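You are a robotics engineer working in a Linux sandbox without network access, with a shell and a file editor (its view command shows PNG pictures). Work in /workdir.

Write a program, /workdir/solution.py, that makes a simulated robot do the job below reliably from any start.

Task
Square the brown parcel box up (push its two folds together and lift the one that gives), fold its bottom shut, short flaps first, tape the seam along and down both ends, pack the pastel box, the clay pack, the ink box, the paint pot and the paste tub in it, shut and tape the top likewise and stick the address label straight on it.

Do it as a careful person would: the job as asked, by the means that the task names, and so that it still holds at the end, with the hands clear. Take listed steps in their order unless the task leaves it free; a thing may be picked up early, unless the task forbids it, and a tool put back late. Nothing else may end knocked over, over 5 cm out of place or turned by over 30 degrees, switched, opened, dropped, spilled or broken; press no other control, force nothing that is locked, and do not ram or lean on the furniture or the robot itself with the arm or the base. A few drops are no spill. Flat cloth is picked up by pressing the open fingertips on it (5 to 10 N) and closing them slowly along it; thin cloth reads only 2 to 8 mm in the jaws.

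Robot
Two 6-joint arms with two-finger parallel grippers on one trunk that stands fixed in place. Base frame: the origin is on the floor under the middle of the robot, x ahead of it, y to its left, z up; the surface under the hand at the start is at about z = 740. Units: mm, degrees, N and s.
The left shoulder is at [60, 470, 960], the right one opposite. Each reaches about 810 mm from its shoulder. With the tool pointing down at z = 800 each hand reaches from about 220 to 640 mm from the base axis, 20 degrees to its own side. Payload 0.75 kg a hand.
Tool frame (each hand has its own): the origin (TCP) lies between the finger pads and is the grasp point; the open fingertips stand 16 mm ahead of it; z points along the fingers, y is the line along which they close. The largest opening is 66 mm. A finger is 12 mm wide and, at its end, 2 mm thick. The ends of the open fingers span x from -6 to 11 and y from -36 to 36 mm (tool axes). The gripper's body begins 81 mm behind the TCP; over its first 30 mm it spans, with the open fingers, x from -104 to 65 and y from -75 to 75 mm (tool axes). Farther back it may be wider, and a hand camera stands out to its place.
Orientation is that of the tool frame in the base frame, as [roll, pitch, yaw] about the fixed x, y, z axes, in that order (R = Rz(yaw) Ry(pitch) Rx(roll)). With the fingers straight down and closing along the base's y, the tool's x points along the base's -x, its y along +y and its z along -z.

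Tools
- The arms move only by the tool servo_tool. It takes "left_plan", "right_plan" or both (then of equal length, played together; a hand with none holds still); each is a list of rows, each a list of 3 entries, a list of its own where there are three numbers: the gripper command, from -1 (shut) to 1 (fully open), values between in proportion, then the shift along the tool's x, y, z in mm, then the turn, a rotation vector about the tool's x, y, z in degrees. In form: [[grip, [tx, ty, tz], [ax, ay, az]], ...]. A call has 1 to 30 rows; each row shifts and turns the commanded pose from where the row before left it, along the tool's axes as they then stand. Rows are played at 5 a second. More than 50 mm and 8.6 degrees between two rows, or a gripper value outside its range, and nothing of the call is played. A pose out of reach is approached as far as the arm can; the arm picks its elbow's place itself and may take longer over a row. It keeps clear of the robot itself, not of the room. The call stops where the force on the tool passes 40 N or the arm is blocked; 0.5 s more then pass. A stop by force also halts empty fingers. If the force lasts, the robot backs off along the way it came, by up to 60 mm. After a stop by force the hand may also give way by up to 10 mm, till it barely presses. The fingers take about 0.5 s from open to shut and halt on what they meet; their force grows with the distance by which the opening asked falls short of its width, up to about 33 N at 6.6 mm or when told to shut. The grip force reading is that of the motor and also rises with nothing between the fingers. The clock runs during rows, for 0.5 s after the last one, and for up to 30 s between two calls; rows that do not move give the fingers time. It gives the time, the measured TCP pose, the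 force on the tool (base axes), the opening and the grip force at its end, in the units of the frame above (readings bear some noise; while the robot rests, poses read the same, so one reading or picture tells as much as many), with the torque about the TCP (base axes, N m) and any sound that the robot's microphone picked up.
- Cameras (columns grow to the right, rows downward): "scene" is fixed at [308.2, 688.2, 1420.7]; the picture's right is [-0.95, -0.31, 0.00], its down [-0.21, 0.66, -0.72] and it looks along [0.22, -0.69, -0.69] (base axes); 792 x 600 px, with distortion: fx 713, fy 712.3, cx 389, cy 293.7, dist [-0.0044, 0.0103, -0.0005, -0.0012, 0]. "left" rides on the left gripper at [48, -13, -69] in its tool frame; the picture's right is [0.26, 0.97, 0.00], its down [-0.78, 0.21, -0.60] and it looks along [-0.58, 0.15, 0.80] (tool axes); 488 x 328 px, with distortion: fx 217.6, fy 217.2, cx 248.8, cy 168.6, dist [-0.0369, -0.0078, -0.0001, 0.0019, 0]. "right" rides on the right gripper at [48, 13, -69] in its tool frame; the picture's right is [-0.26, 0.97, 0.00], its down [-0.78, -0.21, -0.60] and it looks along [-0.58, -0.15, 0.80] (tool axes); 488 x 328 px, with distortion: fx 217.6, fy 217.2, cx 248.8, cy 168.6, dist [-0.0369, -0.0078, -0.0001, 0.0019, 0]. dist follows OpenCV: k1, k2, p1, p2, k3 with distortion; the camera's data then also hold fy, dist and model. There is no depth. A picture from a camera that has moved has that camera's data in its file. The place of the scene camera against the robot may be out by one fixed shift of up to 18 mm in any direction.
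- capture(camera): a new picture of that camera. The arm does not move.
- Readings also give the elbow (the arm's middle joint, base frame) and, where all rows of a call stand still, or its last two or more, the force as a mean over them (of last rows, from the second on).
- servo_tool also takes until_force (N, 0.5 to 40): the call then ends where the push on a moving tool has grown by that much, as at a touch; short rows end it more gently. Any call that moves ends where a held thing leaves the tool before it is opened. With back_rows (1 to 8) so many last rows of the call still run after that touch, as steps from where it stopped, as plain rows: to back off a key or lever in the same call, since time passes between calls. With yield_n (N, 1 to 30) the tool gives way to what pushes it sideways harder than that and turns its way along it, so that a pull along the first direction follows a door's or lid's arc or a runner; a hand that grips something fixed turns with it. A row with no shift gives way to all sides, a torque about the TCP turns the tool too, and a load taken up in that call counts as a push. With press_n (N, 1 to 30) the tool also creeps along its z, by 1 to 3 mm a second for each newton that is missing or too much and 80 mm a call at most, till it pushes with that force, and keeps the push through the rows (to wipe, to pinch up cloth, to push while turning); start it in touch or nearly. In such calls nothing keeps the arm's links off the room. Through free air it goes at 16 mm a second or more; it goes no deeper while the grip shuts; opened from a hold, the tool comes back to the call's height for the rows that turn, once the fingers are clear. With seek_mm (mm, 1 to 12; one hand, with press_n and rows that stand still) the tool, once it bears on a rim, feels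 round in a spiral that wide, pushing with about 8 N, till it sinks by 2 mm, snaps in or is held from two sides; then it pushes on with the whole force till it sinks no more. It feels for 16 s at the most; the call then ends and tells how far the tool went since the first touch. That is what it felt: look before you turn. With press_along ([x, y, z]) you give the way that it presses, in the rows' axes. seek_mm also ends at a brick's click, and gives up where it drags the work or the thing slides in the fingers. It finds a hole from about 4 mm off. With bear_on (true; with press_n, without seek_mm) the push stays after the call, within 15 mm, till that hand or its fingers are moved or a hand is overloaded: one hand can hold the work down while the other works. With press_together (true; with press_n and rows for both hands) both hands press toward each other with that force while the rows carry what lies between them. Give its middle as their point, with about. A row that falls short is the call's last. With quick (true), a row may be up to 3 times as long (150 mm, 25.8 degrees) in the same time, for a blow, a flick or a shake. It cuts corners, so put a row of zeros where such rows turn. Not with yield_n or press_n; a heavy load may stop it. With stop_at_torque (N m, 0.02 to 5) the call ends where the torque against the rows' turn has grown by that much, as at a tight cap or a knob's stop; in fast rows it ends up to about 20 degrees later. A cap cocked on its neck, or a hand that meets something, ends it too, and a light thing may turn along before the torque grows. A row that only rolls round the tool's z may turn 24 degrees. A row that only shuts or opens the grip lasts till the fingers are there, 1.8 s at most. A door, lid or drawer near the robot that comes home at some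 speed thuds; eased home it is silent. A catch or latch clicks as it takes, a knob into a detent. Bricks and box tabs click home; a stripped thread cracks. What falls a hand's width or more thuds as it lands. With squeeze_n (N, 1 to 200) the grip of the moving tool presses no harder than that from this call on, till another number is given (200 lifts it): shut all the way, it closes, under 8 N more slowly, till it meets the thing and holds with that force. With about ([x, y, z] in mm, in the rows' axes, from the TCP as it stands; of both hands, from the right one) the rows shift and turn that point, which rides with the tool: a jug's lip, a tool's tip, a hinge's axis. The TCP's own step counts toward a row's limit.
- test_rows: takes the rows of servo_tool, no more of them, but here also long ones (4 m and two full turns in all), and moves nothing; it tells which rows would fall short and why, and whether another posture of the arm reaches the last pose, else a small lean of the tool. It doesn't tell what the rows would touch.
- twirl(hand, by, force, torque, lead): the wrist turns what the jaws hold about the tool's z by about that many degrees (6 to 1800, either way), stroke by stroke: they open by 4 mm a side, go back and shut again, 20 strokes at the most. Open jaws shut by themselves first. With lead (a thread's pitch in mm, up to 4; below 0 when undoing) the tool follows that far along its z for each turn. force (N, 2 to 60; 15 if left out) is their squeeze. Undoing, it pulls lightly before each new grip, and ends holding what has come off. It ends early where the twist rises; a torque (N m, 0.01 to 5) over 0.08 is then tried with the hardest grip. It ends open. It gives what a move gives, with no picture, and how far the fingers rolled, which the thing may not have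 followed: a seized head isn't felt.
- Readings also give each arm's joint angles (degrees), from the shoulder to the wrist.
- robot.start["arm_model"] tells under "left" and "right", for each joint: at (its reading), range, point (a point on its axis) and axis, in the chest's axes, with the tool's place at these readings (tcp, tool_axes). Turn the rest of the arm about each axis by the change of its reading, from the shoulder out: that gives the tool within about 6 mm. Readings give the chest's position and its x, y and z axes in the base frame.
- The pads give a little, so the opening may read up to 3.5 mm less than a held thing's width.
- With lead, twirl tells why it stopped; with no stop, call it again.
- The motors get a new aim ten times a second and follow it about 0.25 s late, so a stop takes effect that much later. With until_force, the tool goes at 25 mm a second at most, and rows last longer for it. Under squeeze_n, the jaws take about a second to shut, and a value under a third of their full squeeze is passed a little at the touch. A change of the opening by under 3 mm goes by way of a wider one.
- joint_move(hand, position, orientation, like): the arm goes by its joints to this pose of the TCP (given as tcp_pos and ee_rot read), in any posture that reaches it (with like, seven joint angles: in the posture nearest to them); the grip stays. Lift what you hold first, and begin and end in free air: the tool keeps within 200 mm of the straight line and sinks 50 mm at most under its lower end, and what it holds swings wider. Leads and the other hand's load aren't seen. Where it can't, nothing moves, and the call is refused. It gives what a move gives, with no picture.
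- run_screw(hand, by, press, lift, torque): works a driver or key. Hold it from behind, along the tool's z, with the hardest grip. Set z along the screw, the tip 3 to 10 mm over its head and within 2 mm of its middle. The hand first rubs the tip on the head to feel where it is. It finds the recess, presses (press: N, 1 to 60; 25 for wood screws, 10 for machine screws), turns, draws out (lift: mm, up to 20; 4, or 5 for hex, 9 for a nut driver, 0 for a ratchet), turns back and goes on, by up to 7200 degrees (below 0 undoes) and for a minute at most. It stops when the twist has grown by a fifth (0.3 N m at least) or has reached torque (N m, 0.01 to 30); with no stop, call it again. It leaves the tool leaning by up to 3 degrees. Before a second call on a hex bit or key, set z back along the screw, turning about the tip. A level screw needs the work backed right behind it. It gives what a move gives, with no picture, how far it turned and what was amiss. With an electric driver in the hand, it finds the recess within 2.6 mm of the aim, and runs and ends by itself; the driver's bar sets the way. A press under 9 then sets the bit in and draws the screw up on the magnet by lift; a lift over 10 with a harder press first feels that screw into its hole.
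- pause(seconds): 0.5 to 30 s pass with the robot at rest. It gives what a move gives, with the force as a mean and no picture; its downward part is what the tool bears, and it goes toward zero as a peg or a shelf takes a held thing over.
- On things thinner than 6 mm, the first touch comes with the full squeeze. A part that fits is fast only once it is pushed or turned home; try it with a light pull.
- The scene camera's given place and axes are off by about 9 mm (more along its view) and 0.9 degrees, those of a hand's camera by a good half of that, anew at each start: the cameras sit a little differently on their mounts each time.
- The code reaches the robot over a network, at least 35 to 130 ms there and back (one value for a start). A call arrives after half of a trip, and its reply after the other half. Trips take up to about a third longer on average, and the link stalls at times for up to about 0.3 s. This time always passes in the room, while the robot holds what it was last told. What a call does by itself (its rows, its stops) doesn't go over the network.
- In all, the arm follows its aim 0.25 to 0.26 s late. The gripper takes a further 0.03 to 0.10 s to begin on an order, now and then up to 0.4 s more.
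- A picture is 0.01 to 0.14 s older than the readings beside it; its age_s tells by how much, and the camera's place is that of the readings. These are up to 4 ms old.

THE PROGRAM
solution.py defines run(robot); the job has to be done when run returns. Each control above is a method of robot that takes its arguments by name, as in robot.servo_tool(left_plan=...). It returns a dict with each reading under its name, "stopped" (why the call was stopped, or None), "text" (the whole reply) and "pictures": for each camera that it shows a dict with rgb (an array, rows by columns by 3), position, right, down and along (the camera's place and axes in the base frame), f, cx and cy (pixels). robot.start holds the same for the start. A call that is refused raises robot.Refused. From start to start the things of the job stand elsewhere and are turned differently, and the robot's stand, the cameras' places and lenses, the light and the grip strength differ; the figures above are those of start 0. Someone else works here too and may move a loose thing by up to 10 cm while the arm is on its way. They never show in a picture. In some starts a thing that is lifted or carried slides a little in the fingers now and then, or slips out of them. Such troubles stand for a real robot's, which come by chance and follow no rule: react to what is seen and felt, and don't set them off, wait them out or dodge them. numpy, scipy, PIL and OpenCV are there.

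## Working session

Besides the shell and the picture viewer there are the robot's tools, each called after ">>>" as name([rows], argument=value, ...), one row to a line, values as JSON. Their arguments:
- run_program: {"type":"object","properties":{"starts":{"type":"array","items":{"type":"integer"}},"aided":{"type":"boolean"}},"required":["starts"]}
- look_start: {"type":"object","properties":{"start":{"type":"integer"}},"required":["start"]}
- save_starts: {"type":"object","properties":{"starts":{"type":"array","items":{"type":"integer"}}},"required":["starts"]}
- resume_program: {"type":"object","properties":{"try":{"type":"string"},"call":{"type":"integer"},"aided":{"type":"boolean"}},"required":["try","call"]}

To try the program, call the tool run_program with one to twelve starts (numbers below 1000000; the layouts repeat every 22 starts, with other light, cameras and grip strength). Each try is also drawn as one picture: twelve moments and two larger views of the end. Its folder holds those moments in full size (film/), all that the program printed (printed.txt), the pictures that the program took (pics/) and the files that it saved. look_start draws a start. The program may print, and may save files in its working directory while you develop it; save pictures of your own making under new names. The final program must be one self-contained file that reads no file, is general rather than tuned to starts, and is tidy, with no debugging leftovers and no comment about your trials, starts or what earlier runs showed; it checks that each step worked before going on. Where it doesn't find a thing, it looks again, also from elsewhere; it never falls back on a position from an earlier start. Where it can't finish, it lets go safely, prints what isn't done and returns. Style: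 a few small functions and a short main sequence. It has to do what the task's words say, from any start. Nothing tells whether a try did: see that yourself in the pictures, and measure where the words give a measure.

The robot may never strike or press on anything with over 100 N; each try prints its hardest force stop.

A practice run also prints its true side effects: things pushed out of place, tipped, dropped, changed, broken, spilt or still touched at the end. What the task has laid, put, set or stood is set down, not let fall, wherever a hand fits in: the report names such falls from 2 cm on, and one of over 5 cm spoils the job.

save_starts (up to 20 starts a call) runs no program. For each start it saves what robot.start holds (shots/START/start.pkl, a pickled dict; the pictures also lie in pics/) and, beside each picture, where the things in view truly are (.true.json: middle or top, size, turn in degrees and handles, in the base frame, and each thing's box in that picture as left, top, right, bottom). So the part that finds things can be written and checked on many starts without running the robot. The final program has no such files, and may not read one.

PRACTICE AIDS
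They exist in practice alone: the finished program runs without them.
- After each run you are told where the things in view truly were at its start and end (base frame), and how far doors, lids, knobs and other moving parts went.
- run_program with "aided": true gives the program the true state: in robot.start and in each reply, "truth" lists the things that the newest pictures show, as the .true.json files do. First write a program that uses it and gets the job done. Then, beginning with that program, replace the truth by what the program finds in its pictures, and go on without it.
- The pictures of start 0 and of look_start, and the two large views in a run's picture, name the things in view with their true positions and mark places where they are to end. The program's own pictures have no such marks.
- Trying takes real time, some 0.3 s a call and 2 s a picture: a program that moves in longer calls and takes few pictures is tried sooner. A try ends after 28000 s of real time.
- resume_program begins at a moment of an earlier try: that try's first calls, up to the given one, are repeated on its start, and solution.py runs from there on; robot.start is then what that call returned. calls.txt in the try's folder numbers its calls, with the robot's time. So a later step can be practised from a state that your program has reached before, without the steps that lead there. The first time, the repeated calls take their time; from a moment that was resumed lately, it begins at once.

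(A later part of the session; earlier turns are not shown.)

```bash
cd /workdir; cat src/a_base.py
```

```text
"""Square up a parcel box, tape its bottom, pack it, tape its top and label it."""
import math
import re
from collections import namedtuple
from contextlib import suppress
from functools import partial

import cv2
import numpy as np
from scipy.linalg import block_diag
from scipy.ndimage import map_coordinates
from scipy.spatial.transform import Rotation

TABLE = 740
X, Y, Z = np.eye(3)
NONE = np.zeros(3)
OPEN, SHUT = 1, -1
HANDS = ("left", "right")


class Trouble(Exception):
    """A step did not go as it should."""


# ---------------------------------------------------------------- geometry

def vec(*values):
    return np.array(values, float)


def unit(v):
    return np.asarray(v, float) / np.linalg.norm(v)


def cos(degrees):
    return math.cos(math.radians(degrees))


def sin(degrees):
    return math.sin(math.radians(degrees))


def heading(v):
    return math.degrees(math.atan2(v[1], v[0]))


def wrap(degrees):
    return (np.asarray(degrees) + 180) % 360 - 180


def turn(rotvec):
    return cv2.Rodrigues(np.radians(np.asarray(rotvec, float)))[0]


def rotvec(R):
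    return Rotation.from_matrix(R).as_rotvec(degrees=True)


def Rx(degrees):
    return turn(degrees * X)


def Ry(degrees):
    return turn(degrees * Y)


def Rz(degrees):
    return turn(degrees * Z)


def frame(z, x=None, y=None):
    """Axes with z as given and x or y as near as possible to the direction given."""
    z = unit(z)
    x = unit(np.cross(y, z) if x is None else x - z * np.dot(x, z))
    return np.array([x, np.cross(z, x), z]).T


DOWN = frame(-Z, y=Y)


class Place:
    """A spot and heading on the table; calling it turns local coordinates into base coordinates."""

    def __init__(self, x, y, yaw):
        self.pose, self.yaw = vec(x, y, yaw), yaw
        self.origin, self.R = vec(x, y, TABLE), Rz(yaw)
        self.u, self.v = self.R[:, 0], self.R[:, 1]

    def __call__(self, u, v, z):
        return self.origin + self.R @ vec(u, v, z)

    def local(self, point):
        return (point - self.origin) @ self.R

    def carry(self, groups):
        return [self.origin + np.asarray(points, float) @ self.R.T for points in groups]

    def near(self, pose, mm, degrees):
        return np.hypot(*(self.pose - pose)[:2]) < mm and abs(wrap(self.yaw - pose[2])) < degrees

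    def lean(self, along, across, bracket):
        """Fingers down, the hand leaning toward +u and +v, its bracket at a heading from u."""
        z = vec(-sin(along) / cos(along), -sin(across) / cos(across), -1)
        return self.R @ frame(z, x=-vec(cos(bracket), sin(bracket), 0))


# ---------------------------------------------------------------- arm model

SHOULDER = {"left": vec(60, 470, 960), "right": vec(60, -470, 960)}
SIDE = {"left": -1, "right": 1}
ELBOW, FOREARM, HAND, FINGERTIP, REACH = vec(59.55, 0, 300), 300, 199.8, 16, 602
LOWEST, HIGHEST = vec(-175, -104, 2, -175, 8, -175), vec(175, 70, 178, 175, 126, 175)
STIFFNESS = vec(60, 265, 227, 14, 37, 10)       # N m per radian
FRICTION = vec(.11, .28, .42, .2, .22, .2)      # degrees by which a joint trails its command


def links(hand, q):
    """Elbow, wrist, TCP, tool axes and the six joint axes at these joint angles."""
    side = SIDE[hand]
    R1 = Rz(side * q[0])
    R3 = R1 @ Ry(q[1] + q[2])
    R4 = R3 @ Rz(side * q[3])
    R6 = R4 @ Ry(q[4]) @ Rz(side * q[5])
    elbow = SHOULDER[hand] + R1 @ Ry(q[1]) @ ELBOW
    wrist = elbow + FOREARM * R3[:, 2]
    axes = np.array([side * Z, R1[:, 1], R1[:, 1], side * R3[:, 2], R4[:, 1], side * R6[:, 2]])
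    return elbow, wrist, wrist + HAND * R6[:, 2], R6, axes


def forward(hand, q):
    return links(hand, q)[2:4]


def stretch(hand, p, R):
    return np.linalg.norm(p - HAND * R[:, 2] - SHOULDER[hand])


def inverse(hand, p, R):
    wrist = p - HAND * R[:, 2] - SHOULDER[hand]
    upper, kink = np.linalg.norm(ELBOW), heading(ELBOW[::-2])
    bend = math.degrees(math.acos(np.clip((wrist @ wrist - upper ** 2 - FOREARM ** 2) / (2 * upper * FOREARM), -1, 1)))
    lift = heading((wrist[2], np.hypot(*wrist[:2]))) - heading((upper + FOREARM * cos(bend), FOREARM * sin(bend)))
    M = (Rz(heading(wrist)) @ Ry(lift + bend)).T @ R
    side = SIDE[hand]
    return vec(side * heading(wrist), lift - kink, bend + kink, side * heading(M[:, 2]),
               heading((M[2, 2], np.hypot(*M[:2, 2]))), side * heading((-M[2, 0], M[2, 1])))


def margin(hand, p, R):
    """Millimetres of reach or degrees of a joint's range that are left, whichever is less."""
    q = inverse(hand, p, R)
    return min(REACH - stretch(hand, p, R), (q - LOWEST).min(), (HIGHEST - q).min())


def within_reach(hand, p, R, spare=0):
    """The tool axes, leant toward the shoulder as far as it takes to reach p."""
    axis = np.cross(R[:, 2], p - SHOULDER[hand])
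    for degrees in np.arange(0, 45, .5):
        leant = turn(degrees * unit(axis)) @ R
        if stretch(hand, p, leant) <= REACH - spare:
            return leant
    raise Trouble(f"the {hand} hand cannot reach {np.round(p)}")


def eased(hand, p, R):
    """The tool axes, leant as little as it takes to be at p with some room in every joint."""
    leans = [turn(lean * vec(cos(a), sin(a), 0)) @ R for lean in range(0, 61, 4) for a in range(0, 360, 30)]
    return max(leans, key=lambda leant: min(12, margin(hand, p, leant)))


def jacobian(hand, q, point):
    """Shift of a point on the tool (mm) and turn of the tool (degrees) per degree of each joint."""
    elbow, wrist, _, _, axes = links(hand, q)
    pivots = np.array([SHOULDER[hand], SHOULDER[hand], elbow, wrist, wrist, wrist])
    return np.hstack([np.radians(np.cross(axes, point - pivots)), axes]).T


def joint_lead(hand, q, way):
    """Degrees by which the command must lead each joint to make up for friction and sag."""
    elbow, wrist, _, R, axes = links(hand, q)
    masses = ((wrist + 100 * R[:, 2], .9), ((elbow + wrist) / 2, .9), ((SHOULDER[hand] + elbow) / 2, .8))
    shoulder = sum(np.cross(at - SHOULDER[hand], -.00981 * kg * Z) for at, kg in masses) @ axes[1]
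    forearm = np.cross(100 * R[:, 2], -.00883 * Z) @ axes[3]
    return (FRICTION + vec(0, .065 * abs(shoulder), 0, 0, 0, 0)) * way - vec(0, .13 * shoulder + .1, .33, .45 * forearm, 0, 0)


# ---------------------------------------------------------------- motion

# A way point: TCP, tool axes, gripper command and the force to push with. None keeps what was.
To = namedtuple("To", "p R grip push", defaults=(None,) * 4)


def tip(p, R, grip=None, push=None):
    """The way point that puts the fingertips at p."""
    return To(p - FINGERTIP * R[:, 2], R, grip, push)


def together(*stages):
    """Stages that each give a way point for both hands, as each hand's way."""
    return {hand: [stage[hand] for stage in stages] for hand in HANDS}


class Arm:
    """Turns true way points into the rows that bring a soft, miscalibrated arm there."""

    def __init__(self, hand, read):
        self.hand, self.sent = hand, read
        self.aim = To(*read, OPEN, NONE)
        self.offsets, self.shift = np.zeros(6), NONE
        self.way, self.trim, self.sag = np.zeros(6), np.zeros(6), np.zeros(6)
        self.q = inverse(hand, *read)
        self.hold()

    def hold(self, contact=NONE, weight=0, centre=NONE):
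        """Say where the held tool touches the work and where its weight hangs (tool axes)."""
        self.contact, self.weight, self.centre = contact, weight, centre

    def true(self, p, R):
        p, R = forward(self.hand, inverse(self.hand, p, R) + self.offsets)
        return p + self.shift, R

    def joints(self, p, R):
        return inverse(self.hand, p - self.shift, within_reach(self.hand, p - self.shift, R))

    def row(self, to):
        q = self.joints(to.p, to.R)
        change = wrap(q - self.q)
        self.way = np.clip(self.way + change / .15, -1, 1)
        self.trim = self.trim * np.exp(-np.abs(change).max() / 25)
        torque = sum(jacobian(self.hand, q, to.p + to.R @ at)[:3].T @ force
                     for at, force in ((self.contact, to.push), (self.centre, self.weight * Z)))
        give = np.degrees(np.degrees(torque) / 1000 / STIFFNESS)
        p, R = forward(self.hand, q - self.offsets + joint_lead(self.hand, q, self.way) + self.trim + self.sag + give)
        p0, R0 = self.sent
        shift, spin = R0.T @ (p - p0), rotvec(R0.T @ R)
        share = 1 / max(1, np.linalg.norm(shift) / 49.5, np.linalg.norm(spin) / 8.5)
        self.sent, self.aim, self.q = (p0 + R0 @ shift * share, R0 @ turn(spin * share)), to, q
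        return [float(to.grip), (shift * share).tolist(), (spin * share).tolist()]


def between(a, b, t):
    return To(a.p + (b.p - a.p) * t, a.R @ turn(rotvec(a.R.T @ b.R) * t), b.grip, a.push + (b.push - a.push) * t)


class Arms:
    """Both arms, moved in true coordinates."""

    def __init__(self, robot):
        self.robot, self.reply, self.heard = robot, robot.start, ""
        self.arm = {hand: Arm(hand, self.read(hand)) for hand in HANDS}

    def read(self, hand):
        R = Rotation.from_euler("xyz", self.reply[hand + "_ee_rot"], degrees=True).as_matrix()
        return vec(*self.reply[hand + "_tcp_pos"]), R

    def pose(self, hand):
        return self.arm[hand].true(*self.read(hand))

    def fingertip(self, hand):
        p, R = self.pose(hand)
        return p + FINGERTIP * R[:, 2]

    def aim(self, hand):
        return self.arm[hand].aim

    def width(self, hand):
        return self.reply[hand + "_width"]

    def move(self, step=36, swing=6.5, squeeze=None, **ways):
        """Straight lines through each hand's way points, at most step mm and swing degrees a row."""
        ways = {hand: way if isinstance(way, list) else [way] for hand, way in ways.items()}
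        now, points = {hand: self.aim(hand) for hand in ways}, {hand: [] for hand in ways}
        for leg in range(max(map(len, ways.values()))):
            goal = {hand: To(*(old if new is None else new for old, new in zip(now[hand], way[min(leg, len(way) - 1)])))
                    for hand, way in ways.items()}
            rows = max(max(np.linalg.norm(b.p - a.p) / step, np.linalg.norm(rotvec(a.R.T @ b.R)) / swing,
                           np.linalg.norm(b.push - a.push) / 3, 1) for a, b in zip(now.values(), goal.values()))
            rows = math.ceil(rows - 1e-6)
            for hand in ways:
                points[hand] += [between(now[hand], goal[hand], (k + 1) / rows) for k in range(rows)]
            now = goal
        for first in range(0, max(map(len, points.values())), 30):
            self.play({hand: way[first:first + 30] for hand, way in points.items()}, squeeze)

    def play(self, points, squeeze, tries=3):
        for hand, way in points.items():
            for to in way:
                self.arm[hand].joints(to.p, to.R)
        before = {hand: self.aim(hand) for hand in HANDS}
        plans = {hand + "_plan": [self.arm[hand].row(to) for to in way] for hand, way in points.items()}
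        self.reply = self.robot.servo_tool(**plans, **({"squeeze_n": squeeze} if squeeze else {}))
        self.heard += "".join(line for line in self.reply["text"].splitlines() if "heard" in line)
        stop = self.reply["stopped"]
        short = re.search(r"row \d+:.*short by ([\d.]+) mm and ([\d.]+) deg", self.reply["text"])
        if stop or short:
            slight = self.harmless(stop, before) if stop else float(short[1]) < 15 and float(short[2]) < 6
            for hand in HANDS if stop else points:
                self.start_afresh(hand)
            if not (slight and tries):
                raise Trouble(stop or "a hand fell short")
            played = int(re.findall(r"row (\d+)", (stop or short[0]) + " row 0")[0])
            self.play({hand: way[min(played, len(way) - 1):] for hand, way in points.items()}, squeeze, tries - 1)

    def harmless(self, stop, before):
        """A jolt as the fingers shut, or something leaving fingers that did not hold it."""
        hand = "left" if "left hand" in stop else "right"
        if "left the tool" in stop:
            return self.aim(hand).grip != SHUT
        return self.aim(hand).grip != before[hand].grip and np.allclose(self.aim(hand).p, before[hand].p)

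    def start_afresh(self, hand):
        """After a call that was cut short, command the pose that the hand is in."""
        arm = self.arm[hand]
        arm.sent, arm.aim = self.read(hand), To(*self.pose(hand), arm.aim.grip, NONE)
        if not self.reply["stopped"]:
            with suppress(self.robot.Refused):
                self.reply = self.robot.joint_move(hand=hand, position=self.reply[hand + "_tcp_pos"],
                                                   orientation=self.reply[hand + "_ee_rot"],
                                                   like=self.reply[hand + "_joint angles"])

    def go(self, **goals):
        """Through free air, each joint turning evenly; how far the arm then lags teaches how it sags."""
        ends = {hand: (self.arm[hand].q, self.arm[hand].joints(to.p, to.R)) for hand, to in goals.items()}
        for rows in range(2, 120):
            paths = {hand: [forward(hand, q) for q in np.linspace(*qs, rows + 1)] for hand, qs in ends.items()}
            if all(np.abs(b - a).max() <= 12 * rows for a, b in ends.values()) and all(
                    np.linalg.norm(b[0] - a[0]) <= 42 and np.trace(a[1].T @ b[1]) >= 1 + 2 * cos(7.6)
                    for path in paths.values() for a, b in zip(path, path[1:])):
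                break
        self.move(60, 9, **{hand: [To(p + self.arm[hand].shift, R, goals[hand].grip, NONE) for p, R in path[1:]]
                            for hand, path in paths.items()})
        for hand in goals:
            self.arm[hand].sag += .3 * np.clip(self.lag(hand), -1, 1)

    def lag(self, hand):
        return wrap(self.arm[hand].q - self.arm[hand].joints(*self.pose(hand)))

    def settle(self, *hands):
        """Trim away what is left between the aim and the reading."""
        for _ in range(2):
            off = [hand for hand in hands if np.linalg.norm(self.pose(hand)[0] - self.aim(hand).p) > 1.5]
            if not off:
                return
            for hand in off:
                arm, error = self.arm[hand], self.lag(hand)
                error[np.abs(error) < .07] = 0
                arm.trim = arm.trim + np.clip(np.where(error * arm.way < np.abs(error) / 2, .6, 1) * error, -1.5, 1.5)
                arm.way = np.where(error != 0, np.sign(error), arm.way)
            self.move(**{hand: [To(), To()] for hand in off})

    def grip(self, hand, grip):
        self.play({hand: [self.aim(hand)._replace(grip=grip)]}, None)

    def rise(self, hand, height):
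        """Straight up, to this height over the table."""
        p = vec(*self.aim(hand).p[:2], max(self.aim(hand).p[2], TABLE + height))
        self.move(step=25, **{hand: To(p, eased(hand, p, self.aim(hand).R), push=NONE)})

    def lower(self, hands, depth, lag, step=3):
        """Go down by depth at the most, each hand until it is held up so much that it lags."""
        def behind(hand):
            return (self.pose(hand)[0] - self.aim(hand).p)[2]
        before = {hand: behind(hand) for hand in hands}
        for _ in range(depth // step):
            free = [hand for hand in hands if behind(hand) - before[hand] < lag]
            if free:
                self.move(**{hand: To(self.aim(hand).p - step * Z) for hand in free})

    def rest(self, seconds=.5):
        self.reply = self.robot.pause(seconds=seconds)
```

```bash
cd /workdir; cat src/f_tape.py
```

```text
# ---------------------------------------------------------------- folding the flaps

def on_flap(half, hinge, angle, r, off):
    """Distance from the box's middle, and height, of a point on the outer face of a flap folded in by angle."""
    return half - r * sin(angle) + (3.4 + off) * cos(angle), hinge + r * cos(angle) + (3.4 + off) * sin(angle) - 7


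def fold_short_flaps(bot, top):
    """Crease both short flaps well past level; the left hand stays on the near one."""
    box = bot.box
    left, right = box.lean(-49, -8, -12), box.lean(22, -22, 90)

    def flaps(angle, force=0, r=56, off=0):
        u, z = on_flap(110, top - 8, angle, r, off)
        return {"left": tip(box(-u, -8, z), left, SHUT, force * box.R @ vec(cos(angle), .045, -sin(angle))),
                "right": tip(box(u, 4, z), right, SHUT, force * box.R @ vec(-cos(angle), -.045, -sin(angle)))}
    bot.go(left=tip(box(-160, -10, top + 131), left, SHUT), right=tip(box(138, 0, top + 106), right, SHUT))
    bot.move(**flaps(0, off=18))
    bot.move(step=8, **together(flaps(0), *(flaps(angle, 3.5) for angle in (12, 35, 60, 85, 112 if top == BOTTOM else 106))))
    bot.move(right=[flaps(85, 2)["right"], flaps(60)["right"], tip(box(60, -12, top + 71), right)], left=flaps(103, 3.5, 46)["left"])


def fold_long_flaps(bot, top):
    """Fold the long flaps over the short ones, and end with the left fingers holding them down astride the seam."""
    box, hinge = bot.box, top - 4
    astride, left, right = box.lean(0, -3, 90), box.lean(-25, 15, 0), box.lean(15, -35, 90)

    def held_flap(angle, back=0, grip=None, push=None):
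        T, z = box.R @ Rx(angle), vec(sin(68), 0, -cos(68))
        return To(box(-91, 80, hinge - 5) + T @ (vec(0, 1.7, 52) - back * z), T @ frame(z, x=-Z), grip, push)

    def right_flap(angle, force=0, u=10, off=0):
        v, z = on_flap(80, hinge, angle, 59 - 6 * sin(angle), off)
        return tip(box(u, -v, z), right, SHUT, force * box.R @ vec(0, cos(angle), -sin(angle)))

    def outer_pad(v, z, u=-40, push=None):
        return tip(box(u, v, z) - 25 * np.sign(left[:, 1] @ box.v) * left[:, 1], left, .5, push)

    def left_flap(angle, force=0, off=0):
        return outer_pad(*on_flap(80, hinge, angle, 58, off), push=force * box.R @ vec(0, -cos(angle), -sin(angle)))
    bot.move(right=tip(box(16, -14, hinge + 60), astride, OPEN))
    bot.settle("right")
    bot.move(step=8, right=[tip(box(u, -14, hinge + z), astride, push=-force * Z)
                            for u, z, force in ((15, 35, 0), (8, 15, 2), (4, -8, 3), (1, -28, 5))])
    start = bot.aim("left").p
    bot.move(left=[To(start + box.R @ vec(-45, 0, 45), push=NONE), To(start + box.R @ vec(-135, 0, 115))])
    bot.move(left=held_flap(0, 70, .6))
    bot.move(left=held_flap(0))
    pinch_flap(bot, "left")
    bot.move(swing=4, left=[held_flap(0, push=-5 * Z), *(held_flap(angle, push=-7 * Z - 2 * box.v) for angle in (25, 49))])
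    bot.move(right=To(box(0, -14, hinge - 2), grip=-.9, push=NONE))
    bot.move(right=[To(), tip(box(0, -15, hinge + 15), astride), tip(box(10, -20, hinge + 105), astride)])
    bot.move(left=held_flap(54, push=-9 * Z), right=[tip(box(10, -110, hinge + 105), right, SHUT), right_flap(0, off=18)])
    stages = ((0, 0), (12, 4), (35, 4.5), (60, 4.5), (80, 4.5))
    bot.move(step=8, right=[*(right_flap(*stage) for stage in stages), right_flap(90, 6, 26, 2)],
             left=[To(push=-9 * Z - .7 * force * cos(angle) * box.v) for angle, force in stages])
    bot.move(left=held_flap(48, push=NONE))
    bot.grip("left", -.5)
    bot.move(left=[held_flap(42, 50), To(box(-150, 60, hinge + 120)), outer_pad(75, hinge + 100, -50), left_flap(30, off=15)])
    bot.move(step=8, left=[left_flap(*stage) for stage in ((35, 0), (55, 3), (75, 4.5), (92, 6))])
    bot.move(left=tip(box(-40, 0, hinge - 4), box.lean(-25, 0, 0), push=-10 * Z))
    bot.move(right=[tip(box(50, -60, hinge + 70), right, push=NONE), tip(box(60, -130, hinge + 130), right)])


def find_seam(bot, top):
    """The left camera looks along the seam that its fingers hold shut."""
    found = bot.eyes.fit(bot.eyes.snap("left"), Model(on_table(*lid(top, 0)), None, .25, .3), [bot.box.pose], (8, 8, 3))
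    if found is None:
        raise Trouble("the long flaps do not meet")
    bot.box = Place(*found)


# ---------------------------------------------------------------- taping

def gun_axes(swing):
    """The gun's axes in the tool's, its nose swung down between the fingers by so much."""
    return np.array([[cos(swing), 0, sin(swing)], [0, -1, 0], [sin(swing), 0, -cos(swing)]])


ROLLER = vec(206, -29, 12)      # from the grip on the gun's handle to its roller


def gun_handle(gun):
    """Where the lying gun is gripped, and at which heading: its own, as far as the wrist can turn."""
    p = gun(-46, -17, 0)
    return Place(*p[:2], min(gun.yaw, heading(p - SHOULDER["right"]) - 9))


def take_gun(bot):
    """Lift the lying gun by its handle, so that it comes to hang with its roller down."""
    find_gun(bot)
    handle = gun_handle(bot.gun)
    bot.go(right=To(handle(-25, 0, 195), handle.R @ gun_axes(15), OPEN))
    bot.move(right=To(handle(-15, 0, 135), handle.R @ gun_axes(-5)))
    bot.settle("right")
    found = bot.eyes.fit(bot.eyes.snap("right"), GUN, [bot.gun.pose], (5, 5, 2.5), 8)
    if found is None:
        raise Trouble("the tape gun is no longer where it was")
    bot.gun = Place(*found)
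    handle = gun_handle(bot.gun)
    bot.move(step=12, right=[To(handle(-5, 0, 85), handle.R @ gun_axes(5)), To(handle(0, 0, 24))])
    bot.settle("right")
    bot.grip("right", SHUT)
    if not 17 < bot.width("right") < 27:
        raise Trouble("the fingers missed the gun's handle")
    bot.put_down["right"] = partial(return_gun, bot)
    bot.move(step=15, squeeze=14, right=[To(handle(120 - 120 * cos(a), 0, 24 + 200 * sin(a))) for a in (15, 30, 45, 60, 70)])
    bot.move(squeeze=200, right=[To(), To(), To(handle(30, 0, 280)), To(R=handle.R @ gun_axes(25))])


def return_gun(bot):
    handle = gun_handle(bot.gun)
    bot.go(right=To(handle(12, 0, 264), handle.R @ gun_axes(15)))
    bot.move(right=To(handle(22, 0, 159)))
    bot.arm["right"].hold()
    bot.move(step=10, squeeze=200, right=[To(handle(192 - 200 * cos(a), 0, 27 + 200 * sin(a))) for a in (30, 20, 10, 0)])
    bot.grip("right", OPEN)
    bot.put_down.pop("right", None)
    bot.move(right=[To(handle(-23, 0, 90)), To(handle(-38, 0, 225))])


class Roller:
    """The gun in the right hand, steered by its roller: u along the seam, z over the flaps, and its backward lean."""

    def __init__(self, bot, top):
        self.bot, self.top, self.lead = bot, top, NONE
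        self.sits(47, 0, 0)

    def sits(self, swing, along, aside):
        self.seat, self.axes, self.arm = vec(swing, along, aside), gun_axes(swing), ROLLER + (along, 0, aside)
        self.bot.arm["right"].hold(self.axes @ self.arm, 2.2, self.axes @ vec(90, 10, 0))

    def at(self):
        p, R = self.bot.pose("right")
        return self.bot.box.local(p + R @ self.axes @ self.arm) - self.top * Z

    def to(self, u, z, lean, push=NONE, v=0):
        box = self.bot.box
        R = box.R @ Ry(-lean) @ ON_END
        return To(box(*self.lead + (u, v, self.top + z)) - R @ self.arm, R @ self.axes, None, box.R @ push)

    def roll(self, u, z, lean, push=NONE, step=6, **left):
        """Go on under a push, which takes the place of u or z but not beyond them, and make up for the lag across it."""
        free, goal, at = push == 0, vec(u, 0, z), self.at()
        goal, self.lead = np.where((goal - at) * push > 0, at, goal), self.lead * free
        self.bot.move(step=step, swing=3, right=self.to(goal[0], goal[2], lean, push), **left)
        self.lead = np.clip(self.lead + (goal - self.at()) * free * (.3, .6, .6), -20, 20)


def lay_gun_aside(bot, roller):
    """Lift the roller clear of the box and put the gun back."""
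    u, _, z = roller.at()
    u, roller.lead = u + 50 * np.sign(u) * (z < 5), NONE
    bot.move(step=15, right=[roller.to(u, z + 10, 26 * (u < -100)), roller.to(u, 45, 5, v=-30)])
    bot.move(right=roller.to(0, 70, 0, v=-150))
    return_gun(bot)


def hold_of_gun(bot, roller):
    """Measure how the gun sits in the fingers, from the tape on its roller."""
    p, R = bot.pose("right")

    def tape(swing, along, aside):
        span = np.vstack([drum(28, -24, 24), cuboid(1, 1, -24, 24, -50, 55)]) + ROLLER + (along, 0, aside)
        return [p + span @ (R @ gun_axes(swing)).T]
    found = bot.eyes.fit(bot.eyes.snap("left"), Model(tape, "orange", .2, .3), [roller.seat], (5, 7, 4), 5)
    if found is None:
        raise Trouble("I cannot see the tape on the gun's roller")
    roller.sits(*found)


def up_the_far_end(bot, roller):
    """Stick the tape's end low on the far wall and roll up over the edge; tells whether tape came off the roll."""
    roller.roll(140, -46, -6, step=15)
    roller.roll(125, -46, -6)
    roller.roll(116, -46, -6, left=To(push=2 * bot.box.u - 12 * Z))
    roller.lead, bot.heard = roller.lead - 4 * Y, ""
    for z in (-46, -46, -34, -22):
        roller.roll(110, z, -6, -3.5 * X, step=4)
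    drawn, bot.heard = "rip" in bot.heard, ""
    for z in (-12, -3):
        roller.roll(110, z, -6, -3.5 * X, step=4)
    bot.move(step=4, right=[roller.to(103, 0, -6), roller.to(99, 24, -6)])
    roller.lead = vec(0, 2, 0)
    bot.move(step=4, right=[roller.to(97, 11, -6), roller.to(90, 10, -5, -3 * Z)], left=To(push=-12 * Z))
    return drawn


def along_the_seam(bot, roller):
    """Roll along the seam and off the near edge, the left hand stepping aside half way. Gives the roller's height."""
    box, top = bot.box, roller.top
    roller.lead = vec(0, 4, 0)
    for u, lean in ((80, -3), (62, 1), (42, 3)):
        roller.roll(u, 9, lean, -7 * Z)
    aside = box.lean(-10, 40, -100)
    bot.move(left=[To(box(-60, 0, top + 54), push=NONE), tip(box(-30, 50, top + 39), aside, 0)])
    bot.move(step=10, left=[tip(box(-30, 48, top + 8), aside), tip(box(-30, 48, top + 3), aside, push=-10 * Z)])
    levels = []
    for u in (10, -20, -50, -78, -98):
        roller.roll(u, 9, 8, -7 * Z)
        levels.append(roller.at()[2])
    level = np.median(levels)
    bot.move(step=4, right=[roller.to(-112, level, 10, -6 * Z), roller.to(-126, level - 4, 12, -2 * Z)])
    return level


def down_the_near_end(bot, roller, level):
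    """Lean the gun back and roll down the near wall; tells whether the strip came round the edge in one piece."""
    roller.lead = NONE
    bot.move(step=5, swing=4, right=[roller.to(-134, level - 8, 16), roller.to(-135, level - 12, 50)])
    for _ in range(2):
        roller.roll(-135, level - 24, 56)
    roller.roll(-122, level - 24, 56, left=To(push=-10 * Z - 2 * bot.box.u))
    roller.roll(-110, level - 24, 56, 4 * X, step=4)
    unbroken = "snap" not in bot.heard
    for z in (24, 37, 50):
        roller.roll(-102, level - z, 57, 4 * X, step=4)
    return unbroken


def cut_off(bot, roller, level):
    """Tip the blade into the tape and take the gun away; tells whether the tape snapped."""
    bot.heard = ""
    for lean in (50, 44, 38, 32, 26):
        roller.roll(-100, level - 50, lean, 3 * X)
        if "snap" in bot.heard and lean < 50:
            break
    roller.lead = NONE
    bot.move(step=8, right=[roller.to(-148, level - 48, lean), roller.to(-175, -25, 26)], left=To(push=-10 * Z))
    bot.move(right=[roller.to(-180, 45, 5, v=-30), roller.to(0, 70, 0, v=-150)],
             left=[To(bot.box(-30, 70, roller.top + 40), push=NONE), To(vec(330, 280, 1000))])
    return "snap" in bot.heard


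def run_tape(bot, top):
    """One strip up the far end, along the seam and down the near end."""
    roller = Roller(bot, top)
    bot.go(right=roller.to(170, 70, -8, v=-50))
    bot.put_down["right"] = partial(lay_gun_aside, bot, roller)
    for _ in range(2):
        roller.roll(140, 24, 0, step=30)
        hold_of_gun(bot, roller)
    drawn = up_the_far_end(bot, roller)
    level = along_the_seam(bot, roller)
    unbroken = down_the_near_end(bot, roller, level)
    cut = cut_off(bot, roller, level)
    return_gun(bot)
    if not (drawn and unbroken and cut):
        raise Trouble("the tape did not sound like one piece")


def tape_shows(bot, top):
    """Whether tape is seen all along the seam and down both ends: it is yellower than the card beside it."""
    def yellower(view, u, z):
        _, green, blue = view.colours([box(u, v, z) for v in (-52, -9, 9, 52)]).T
        return (green - blue)[1:3].min() - np.fmin(*(green - blue)[::3])
    box = bot.box
    bot.go(**{hand: viewpoint(hand, box(side * 230, -side * 90, top + 130), box(side * 110, 0, top), box.yaw + 60 + side * 90)
              for hand, side in SIDE.items()})
    bot.rest()
    ends = {side: bot.eyes.snap(hand) for hand, side in SIDE.items()}
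    seam = [np.fmax.reduce([yellower(view, u, top) for view in (*bot.views, *ends.values())]) for u in range(-100, 101, 20)]
    walls = [yellower(view, side * 114, top - 28) for side, view in ends.items()]
    bot.note("tape", np.round(seam + walls, 2) * 100, [[z for z in range(8, 90, 4) if yellower(view, side * 114, top - z) > .08][-1:] for side, view in ends.items()])
    return not any(value < .15 for value in seam) and not any(value < .08 for value in walls)


def hold_seam(bot, top):
    """Put the left fingers back astride the seam."""
    box, R = bot.box, bot.box.lean(-25, 0, 0)
    bot.go(left=tip(box(-50, 0, top + 90), R, OPEN))
    bot.move(step=10, left=[tip(box(-40, 0, top + 5), R), tip(box(-40, 0, top - 6), R, .5, -10 * Z)])


def tape_seam(bot, top, model):
    find_seam(bot, top)
    for tries_left in (2, 1, 0):
        if not any(attempt(bot, take_gun, hands=["right"]) for _ in range(4)):
            raise Trouble("I cannot get hold of the tape gun")
        went_well = attempt(bot, run_tape, top)
        find_box(bot, model, top)
        if went_well and tape_shows(bot, top):
            return
        if tries_left:
            hold_seam(bot, top)
    raise Trouble("the tape does not stick from end to end")


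def fold_bottom(bot):
    """fold the bottom shut"""
    fold_short_flaps(bot, BOTTOM)
    fold_long_flaps(bot, BOTTOM)


def tape_bottom(bot):
    """tape the bottom"""
    tape_seam(bot, BOTTOM, UPTURNED_BOX)


def fold_top(bot):
    """fold the top shut"""
    fold_short_flaps(bot, TOP)
    fold_long_flaps(bot, TOP)


def tape_top(bot):
    """tape the top"""
    tape_seam(bot, TOP, PARCEL)
```

```bash
cd /workdir; cat src/d_look.py src/z_main.py
```

```text
# ---------------------------------------------------------------- looking

class Worker(Arms):
    """The arms, the eyes and what is known of the job."""

    def __init__(self, robot):
        super().__init__(robot)
        self.box = self.angle = self.gun = self.skew = self.aside = None
        self.views, self.put_down = [], {}

    def note(self, *what):
        pass


def release(bot, hand):
    bot.grip(hand, min(OPEN, bot.width(hand) / 33 - .4))
    bot.move(step=12, **{hand: To(bot.aim(hand).p - 30 * bot.aim(hand).R[:, 2], push=NONE)})


def let_go(bot, hands):
    """Put down what the hands hold, open them and lift them clear."""
    for hand in sorted(hands, reverse=True):
        for act in (bot.put_down.pop(hand, partial(release, bot, hand)), partial(bot.rise, hand, 285)):
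            with suppress(Trouble, bot.robot.Refused):
                act()


def attempt(bot, act, *args, hands=HANDS):
    """Tells whether an act went through. If not, the hands have let go, ready for another look."""
    try:
        act(bot, *args)
    except Trouble as trouble:
        print(f"Letting go to look again: {trouble}.")
        let_go(bot, hands)
        return False
    return True


def park(hand):
    return To(vec(320, -SIDE[hand] * 330, 1040), DOWN, OPEN)


def viewpoint(hand, eye, target, top):
    """The way point that puts the camera at eye, aimed at the target, with about this heading at the picture's top."""
    side = SIDE[hand]
    camera = frame(vec(-.58, -.15 * side, .8), x=vec(-.26 * side, .97, 0))
    for spot in np.linspace(eye, vec(380, -side * 200, 1030), 8):
        for roll in sorted(range(-180, 180, 10), key=abs):
            R = frame(target - spot, y=-vec(cos(top), sin(top), 0)) @ Rz(roll) @ Rx(-10) @ camera.T
            p = spot - R @ vec(48, 13 * side, -69)
            if margin(hand, p, R) > 12:
                return To(p, R, OPEN)
    raise Trouble(f"the {hand} camera cannot look at {np.round(target)}")


def look(bot, target, **spots):
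    """Pictures of the target from spots given as x, y, z from it and the heading at the picture's top."""
    bot.go(**{hand: viewpoint(hand, target + spot[:3], target, spot[3]) for hand, spot in spots.items()})
    bot.rest()
    return [bot.eyes.snap(hand) for hand in spots]


def find(bot, name, model, guesses, doubt, target, rounds, agree=2):
    """Look from one round of spots after the other, and ever wider, until enough pictures agree on where the thing is."""
    bot.views = []
    for spots in rounds:
        wide = bot.views and not callable(guesses)
        bot.views = look(bot, target, **spots) + bot.views
        found = bot.eyes.locate(bot.views, model, guesses, doubt, agree)
        if found is None and wide:
            found = bot.eyes.locate(bot.views, model, around(guesses), doubt, agree + 1)
        if found is not None:
            return found
    raise Trouble(f"I cannot find the {name}")


def around(guesses):
    """Guesses for a thing that has been pushed away from where it was."""
    steps = [(x, y, yaw) for x in range(-90, 91, 45) for y in range(-90, 91, 45) for yaw in (-12, 0, 12)]
    return [(*np.add(guess[:3], step), *guess[3:]) for guess in guesses[len(guesses) // 2:][:1] for step in steps]


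def both(x, y, z, top):
    """A spot for the left camera and its mirror image for the right one."""
    return {"left": (x, y, z, top), "right": (x, -y, z, -top)}


FROM_ABOVE = (both(-30, 150, 330, -20), both(-110, 190, 290, -90), both(30, 140, 290, -50))
FROM_BESIDE = (both(-70, 220, 240, -70), both(10, 210, 260, -90), both(-120, 170, 260, -55))


def find_flat_box(bot, target):
    guesses = [(target[0], target[1] + y, yaw) for y in (20, 110) for yaw in range(-42, 43, 12)]
    bot.box = Place(*find(bot, "flat box", FLAT_BOX, guesses, (35, 35, 5), target, FROM_ABOVE))


def find_tube(bot, model, angles):
    """Look again for the opened box, which should lie or stand about where it was left."""
    target, rounds = (bot.box(0, -60, 40), FROM_ABOVE) if model is LYING_BOX else (bot.box(0, 0, 160), FROM_BESIDE)
    guesses = [(*bot.box.pose, angle) for angle in angles]
    *pose, bot.angle = find(bot, "opened box", model, guesses, (16, 16, 5, 4), target, rounds)
    bot.box = Place(*pose)


def find_box(bot, model, height):
    """Look again for the squared box."""
    bot.box = Place(*find(bot, "box", model, [bot.box.pose], (16, 16, 5), bot.box(0, 0, height - 30), FROM_BESIDE))


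def find_gun(bot):
    target = vec(500, -400, 770) if bot.gun is None else bot.gun(0, 0, 30)
    rounds = [{"right": spot} for spot in ((-40, 0, 290, 0), (-100, 60, 300, -30), (-20, -60, 280, 40))]

    def guesses(view):
        return [(*(hub - Rz(yaw)[:2, :2] @ (37, 10)), yaw)
                for hub in view.blobs("red", TABLE + 56, target, 230) for yaw in range(-45, 46, 15)]
    bot.gun = Place(*find(bot, "tape gun", GUN, guesses, (10, 10, 6), target, rounds, 1))


def survey(bot):
    """find the box and the tape gun"""
    unlearnt = [hand for hand in HANDS if not bot.eyes.learn_mount(hand)]
    bot.go(left=park("left"), right=park("right"))
    find_gun(bot)
    target = vec(455, -100, TABLE)
    views = []
    for spots in FROM_ABOVE[1:]:
        views += look(bot, target, **spots)
        unlearnt = [hand for hand in unlearnt if not bot.eyes.learn_mount(hand)]
    find_flat_box(bot, target)
    for view in views:
        bot.eyes.fit(view, FLAT_BOX)
    bot.box = Place(*bot.eyes.state[36:])


# ---------------------------------------------------------------- the job

STEPS = (survey, make_room, open_up, stand_on_end, square_up, fold_bottom, tape_bottom, turn_over,
         pack, to_shutting, fold_top, tape_top, label)


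def run(robot):
    bot = Worker(robot)
    for done, step in enumerate(STEPS):
        try:
            step(bot)
        except (Trouble, robot.Refused) as trouble:
            let_go(bot, HANDS)
            print(f"Stopped: {trouble}. Not done: " + "; ".join(left.__doc__ for left in STEPS[done:]))
            return
    print("The parcel is packed, taped and labelled.")
```

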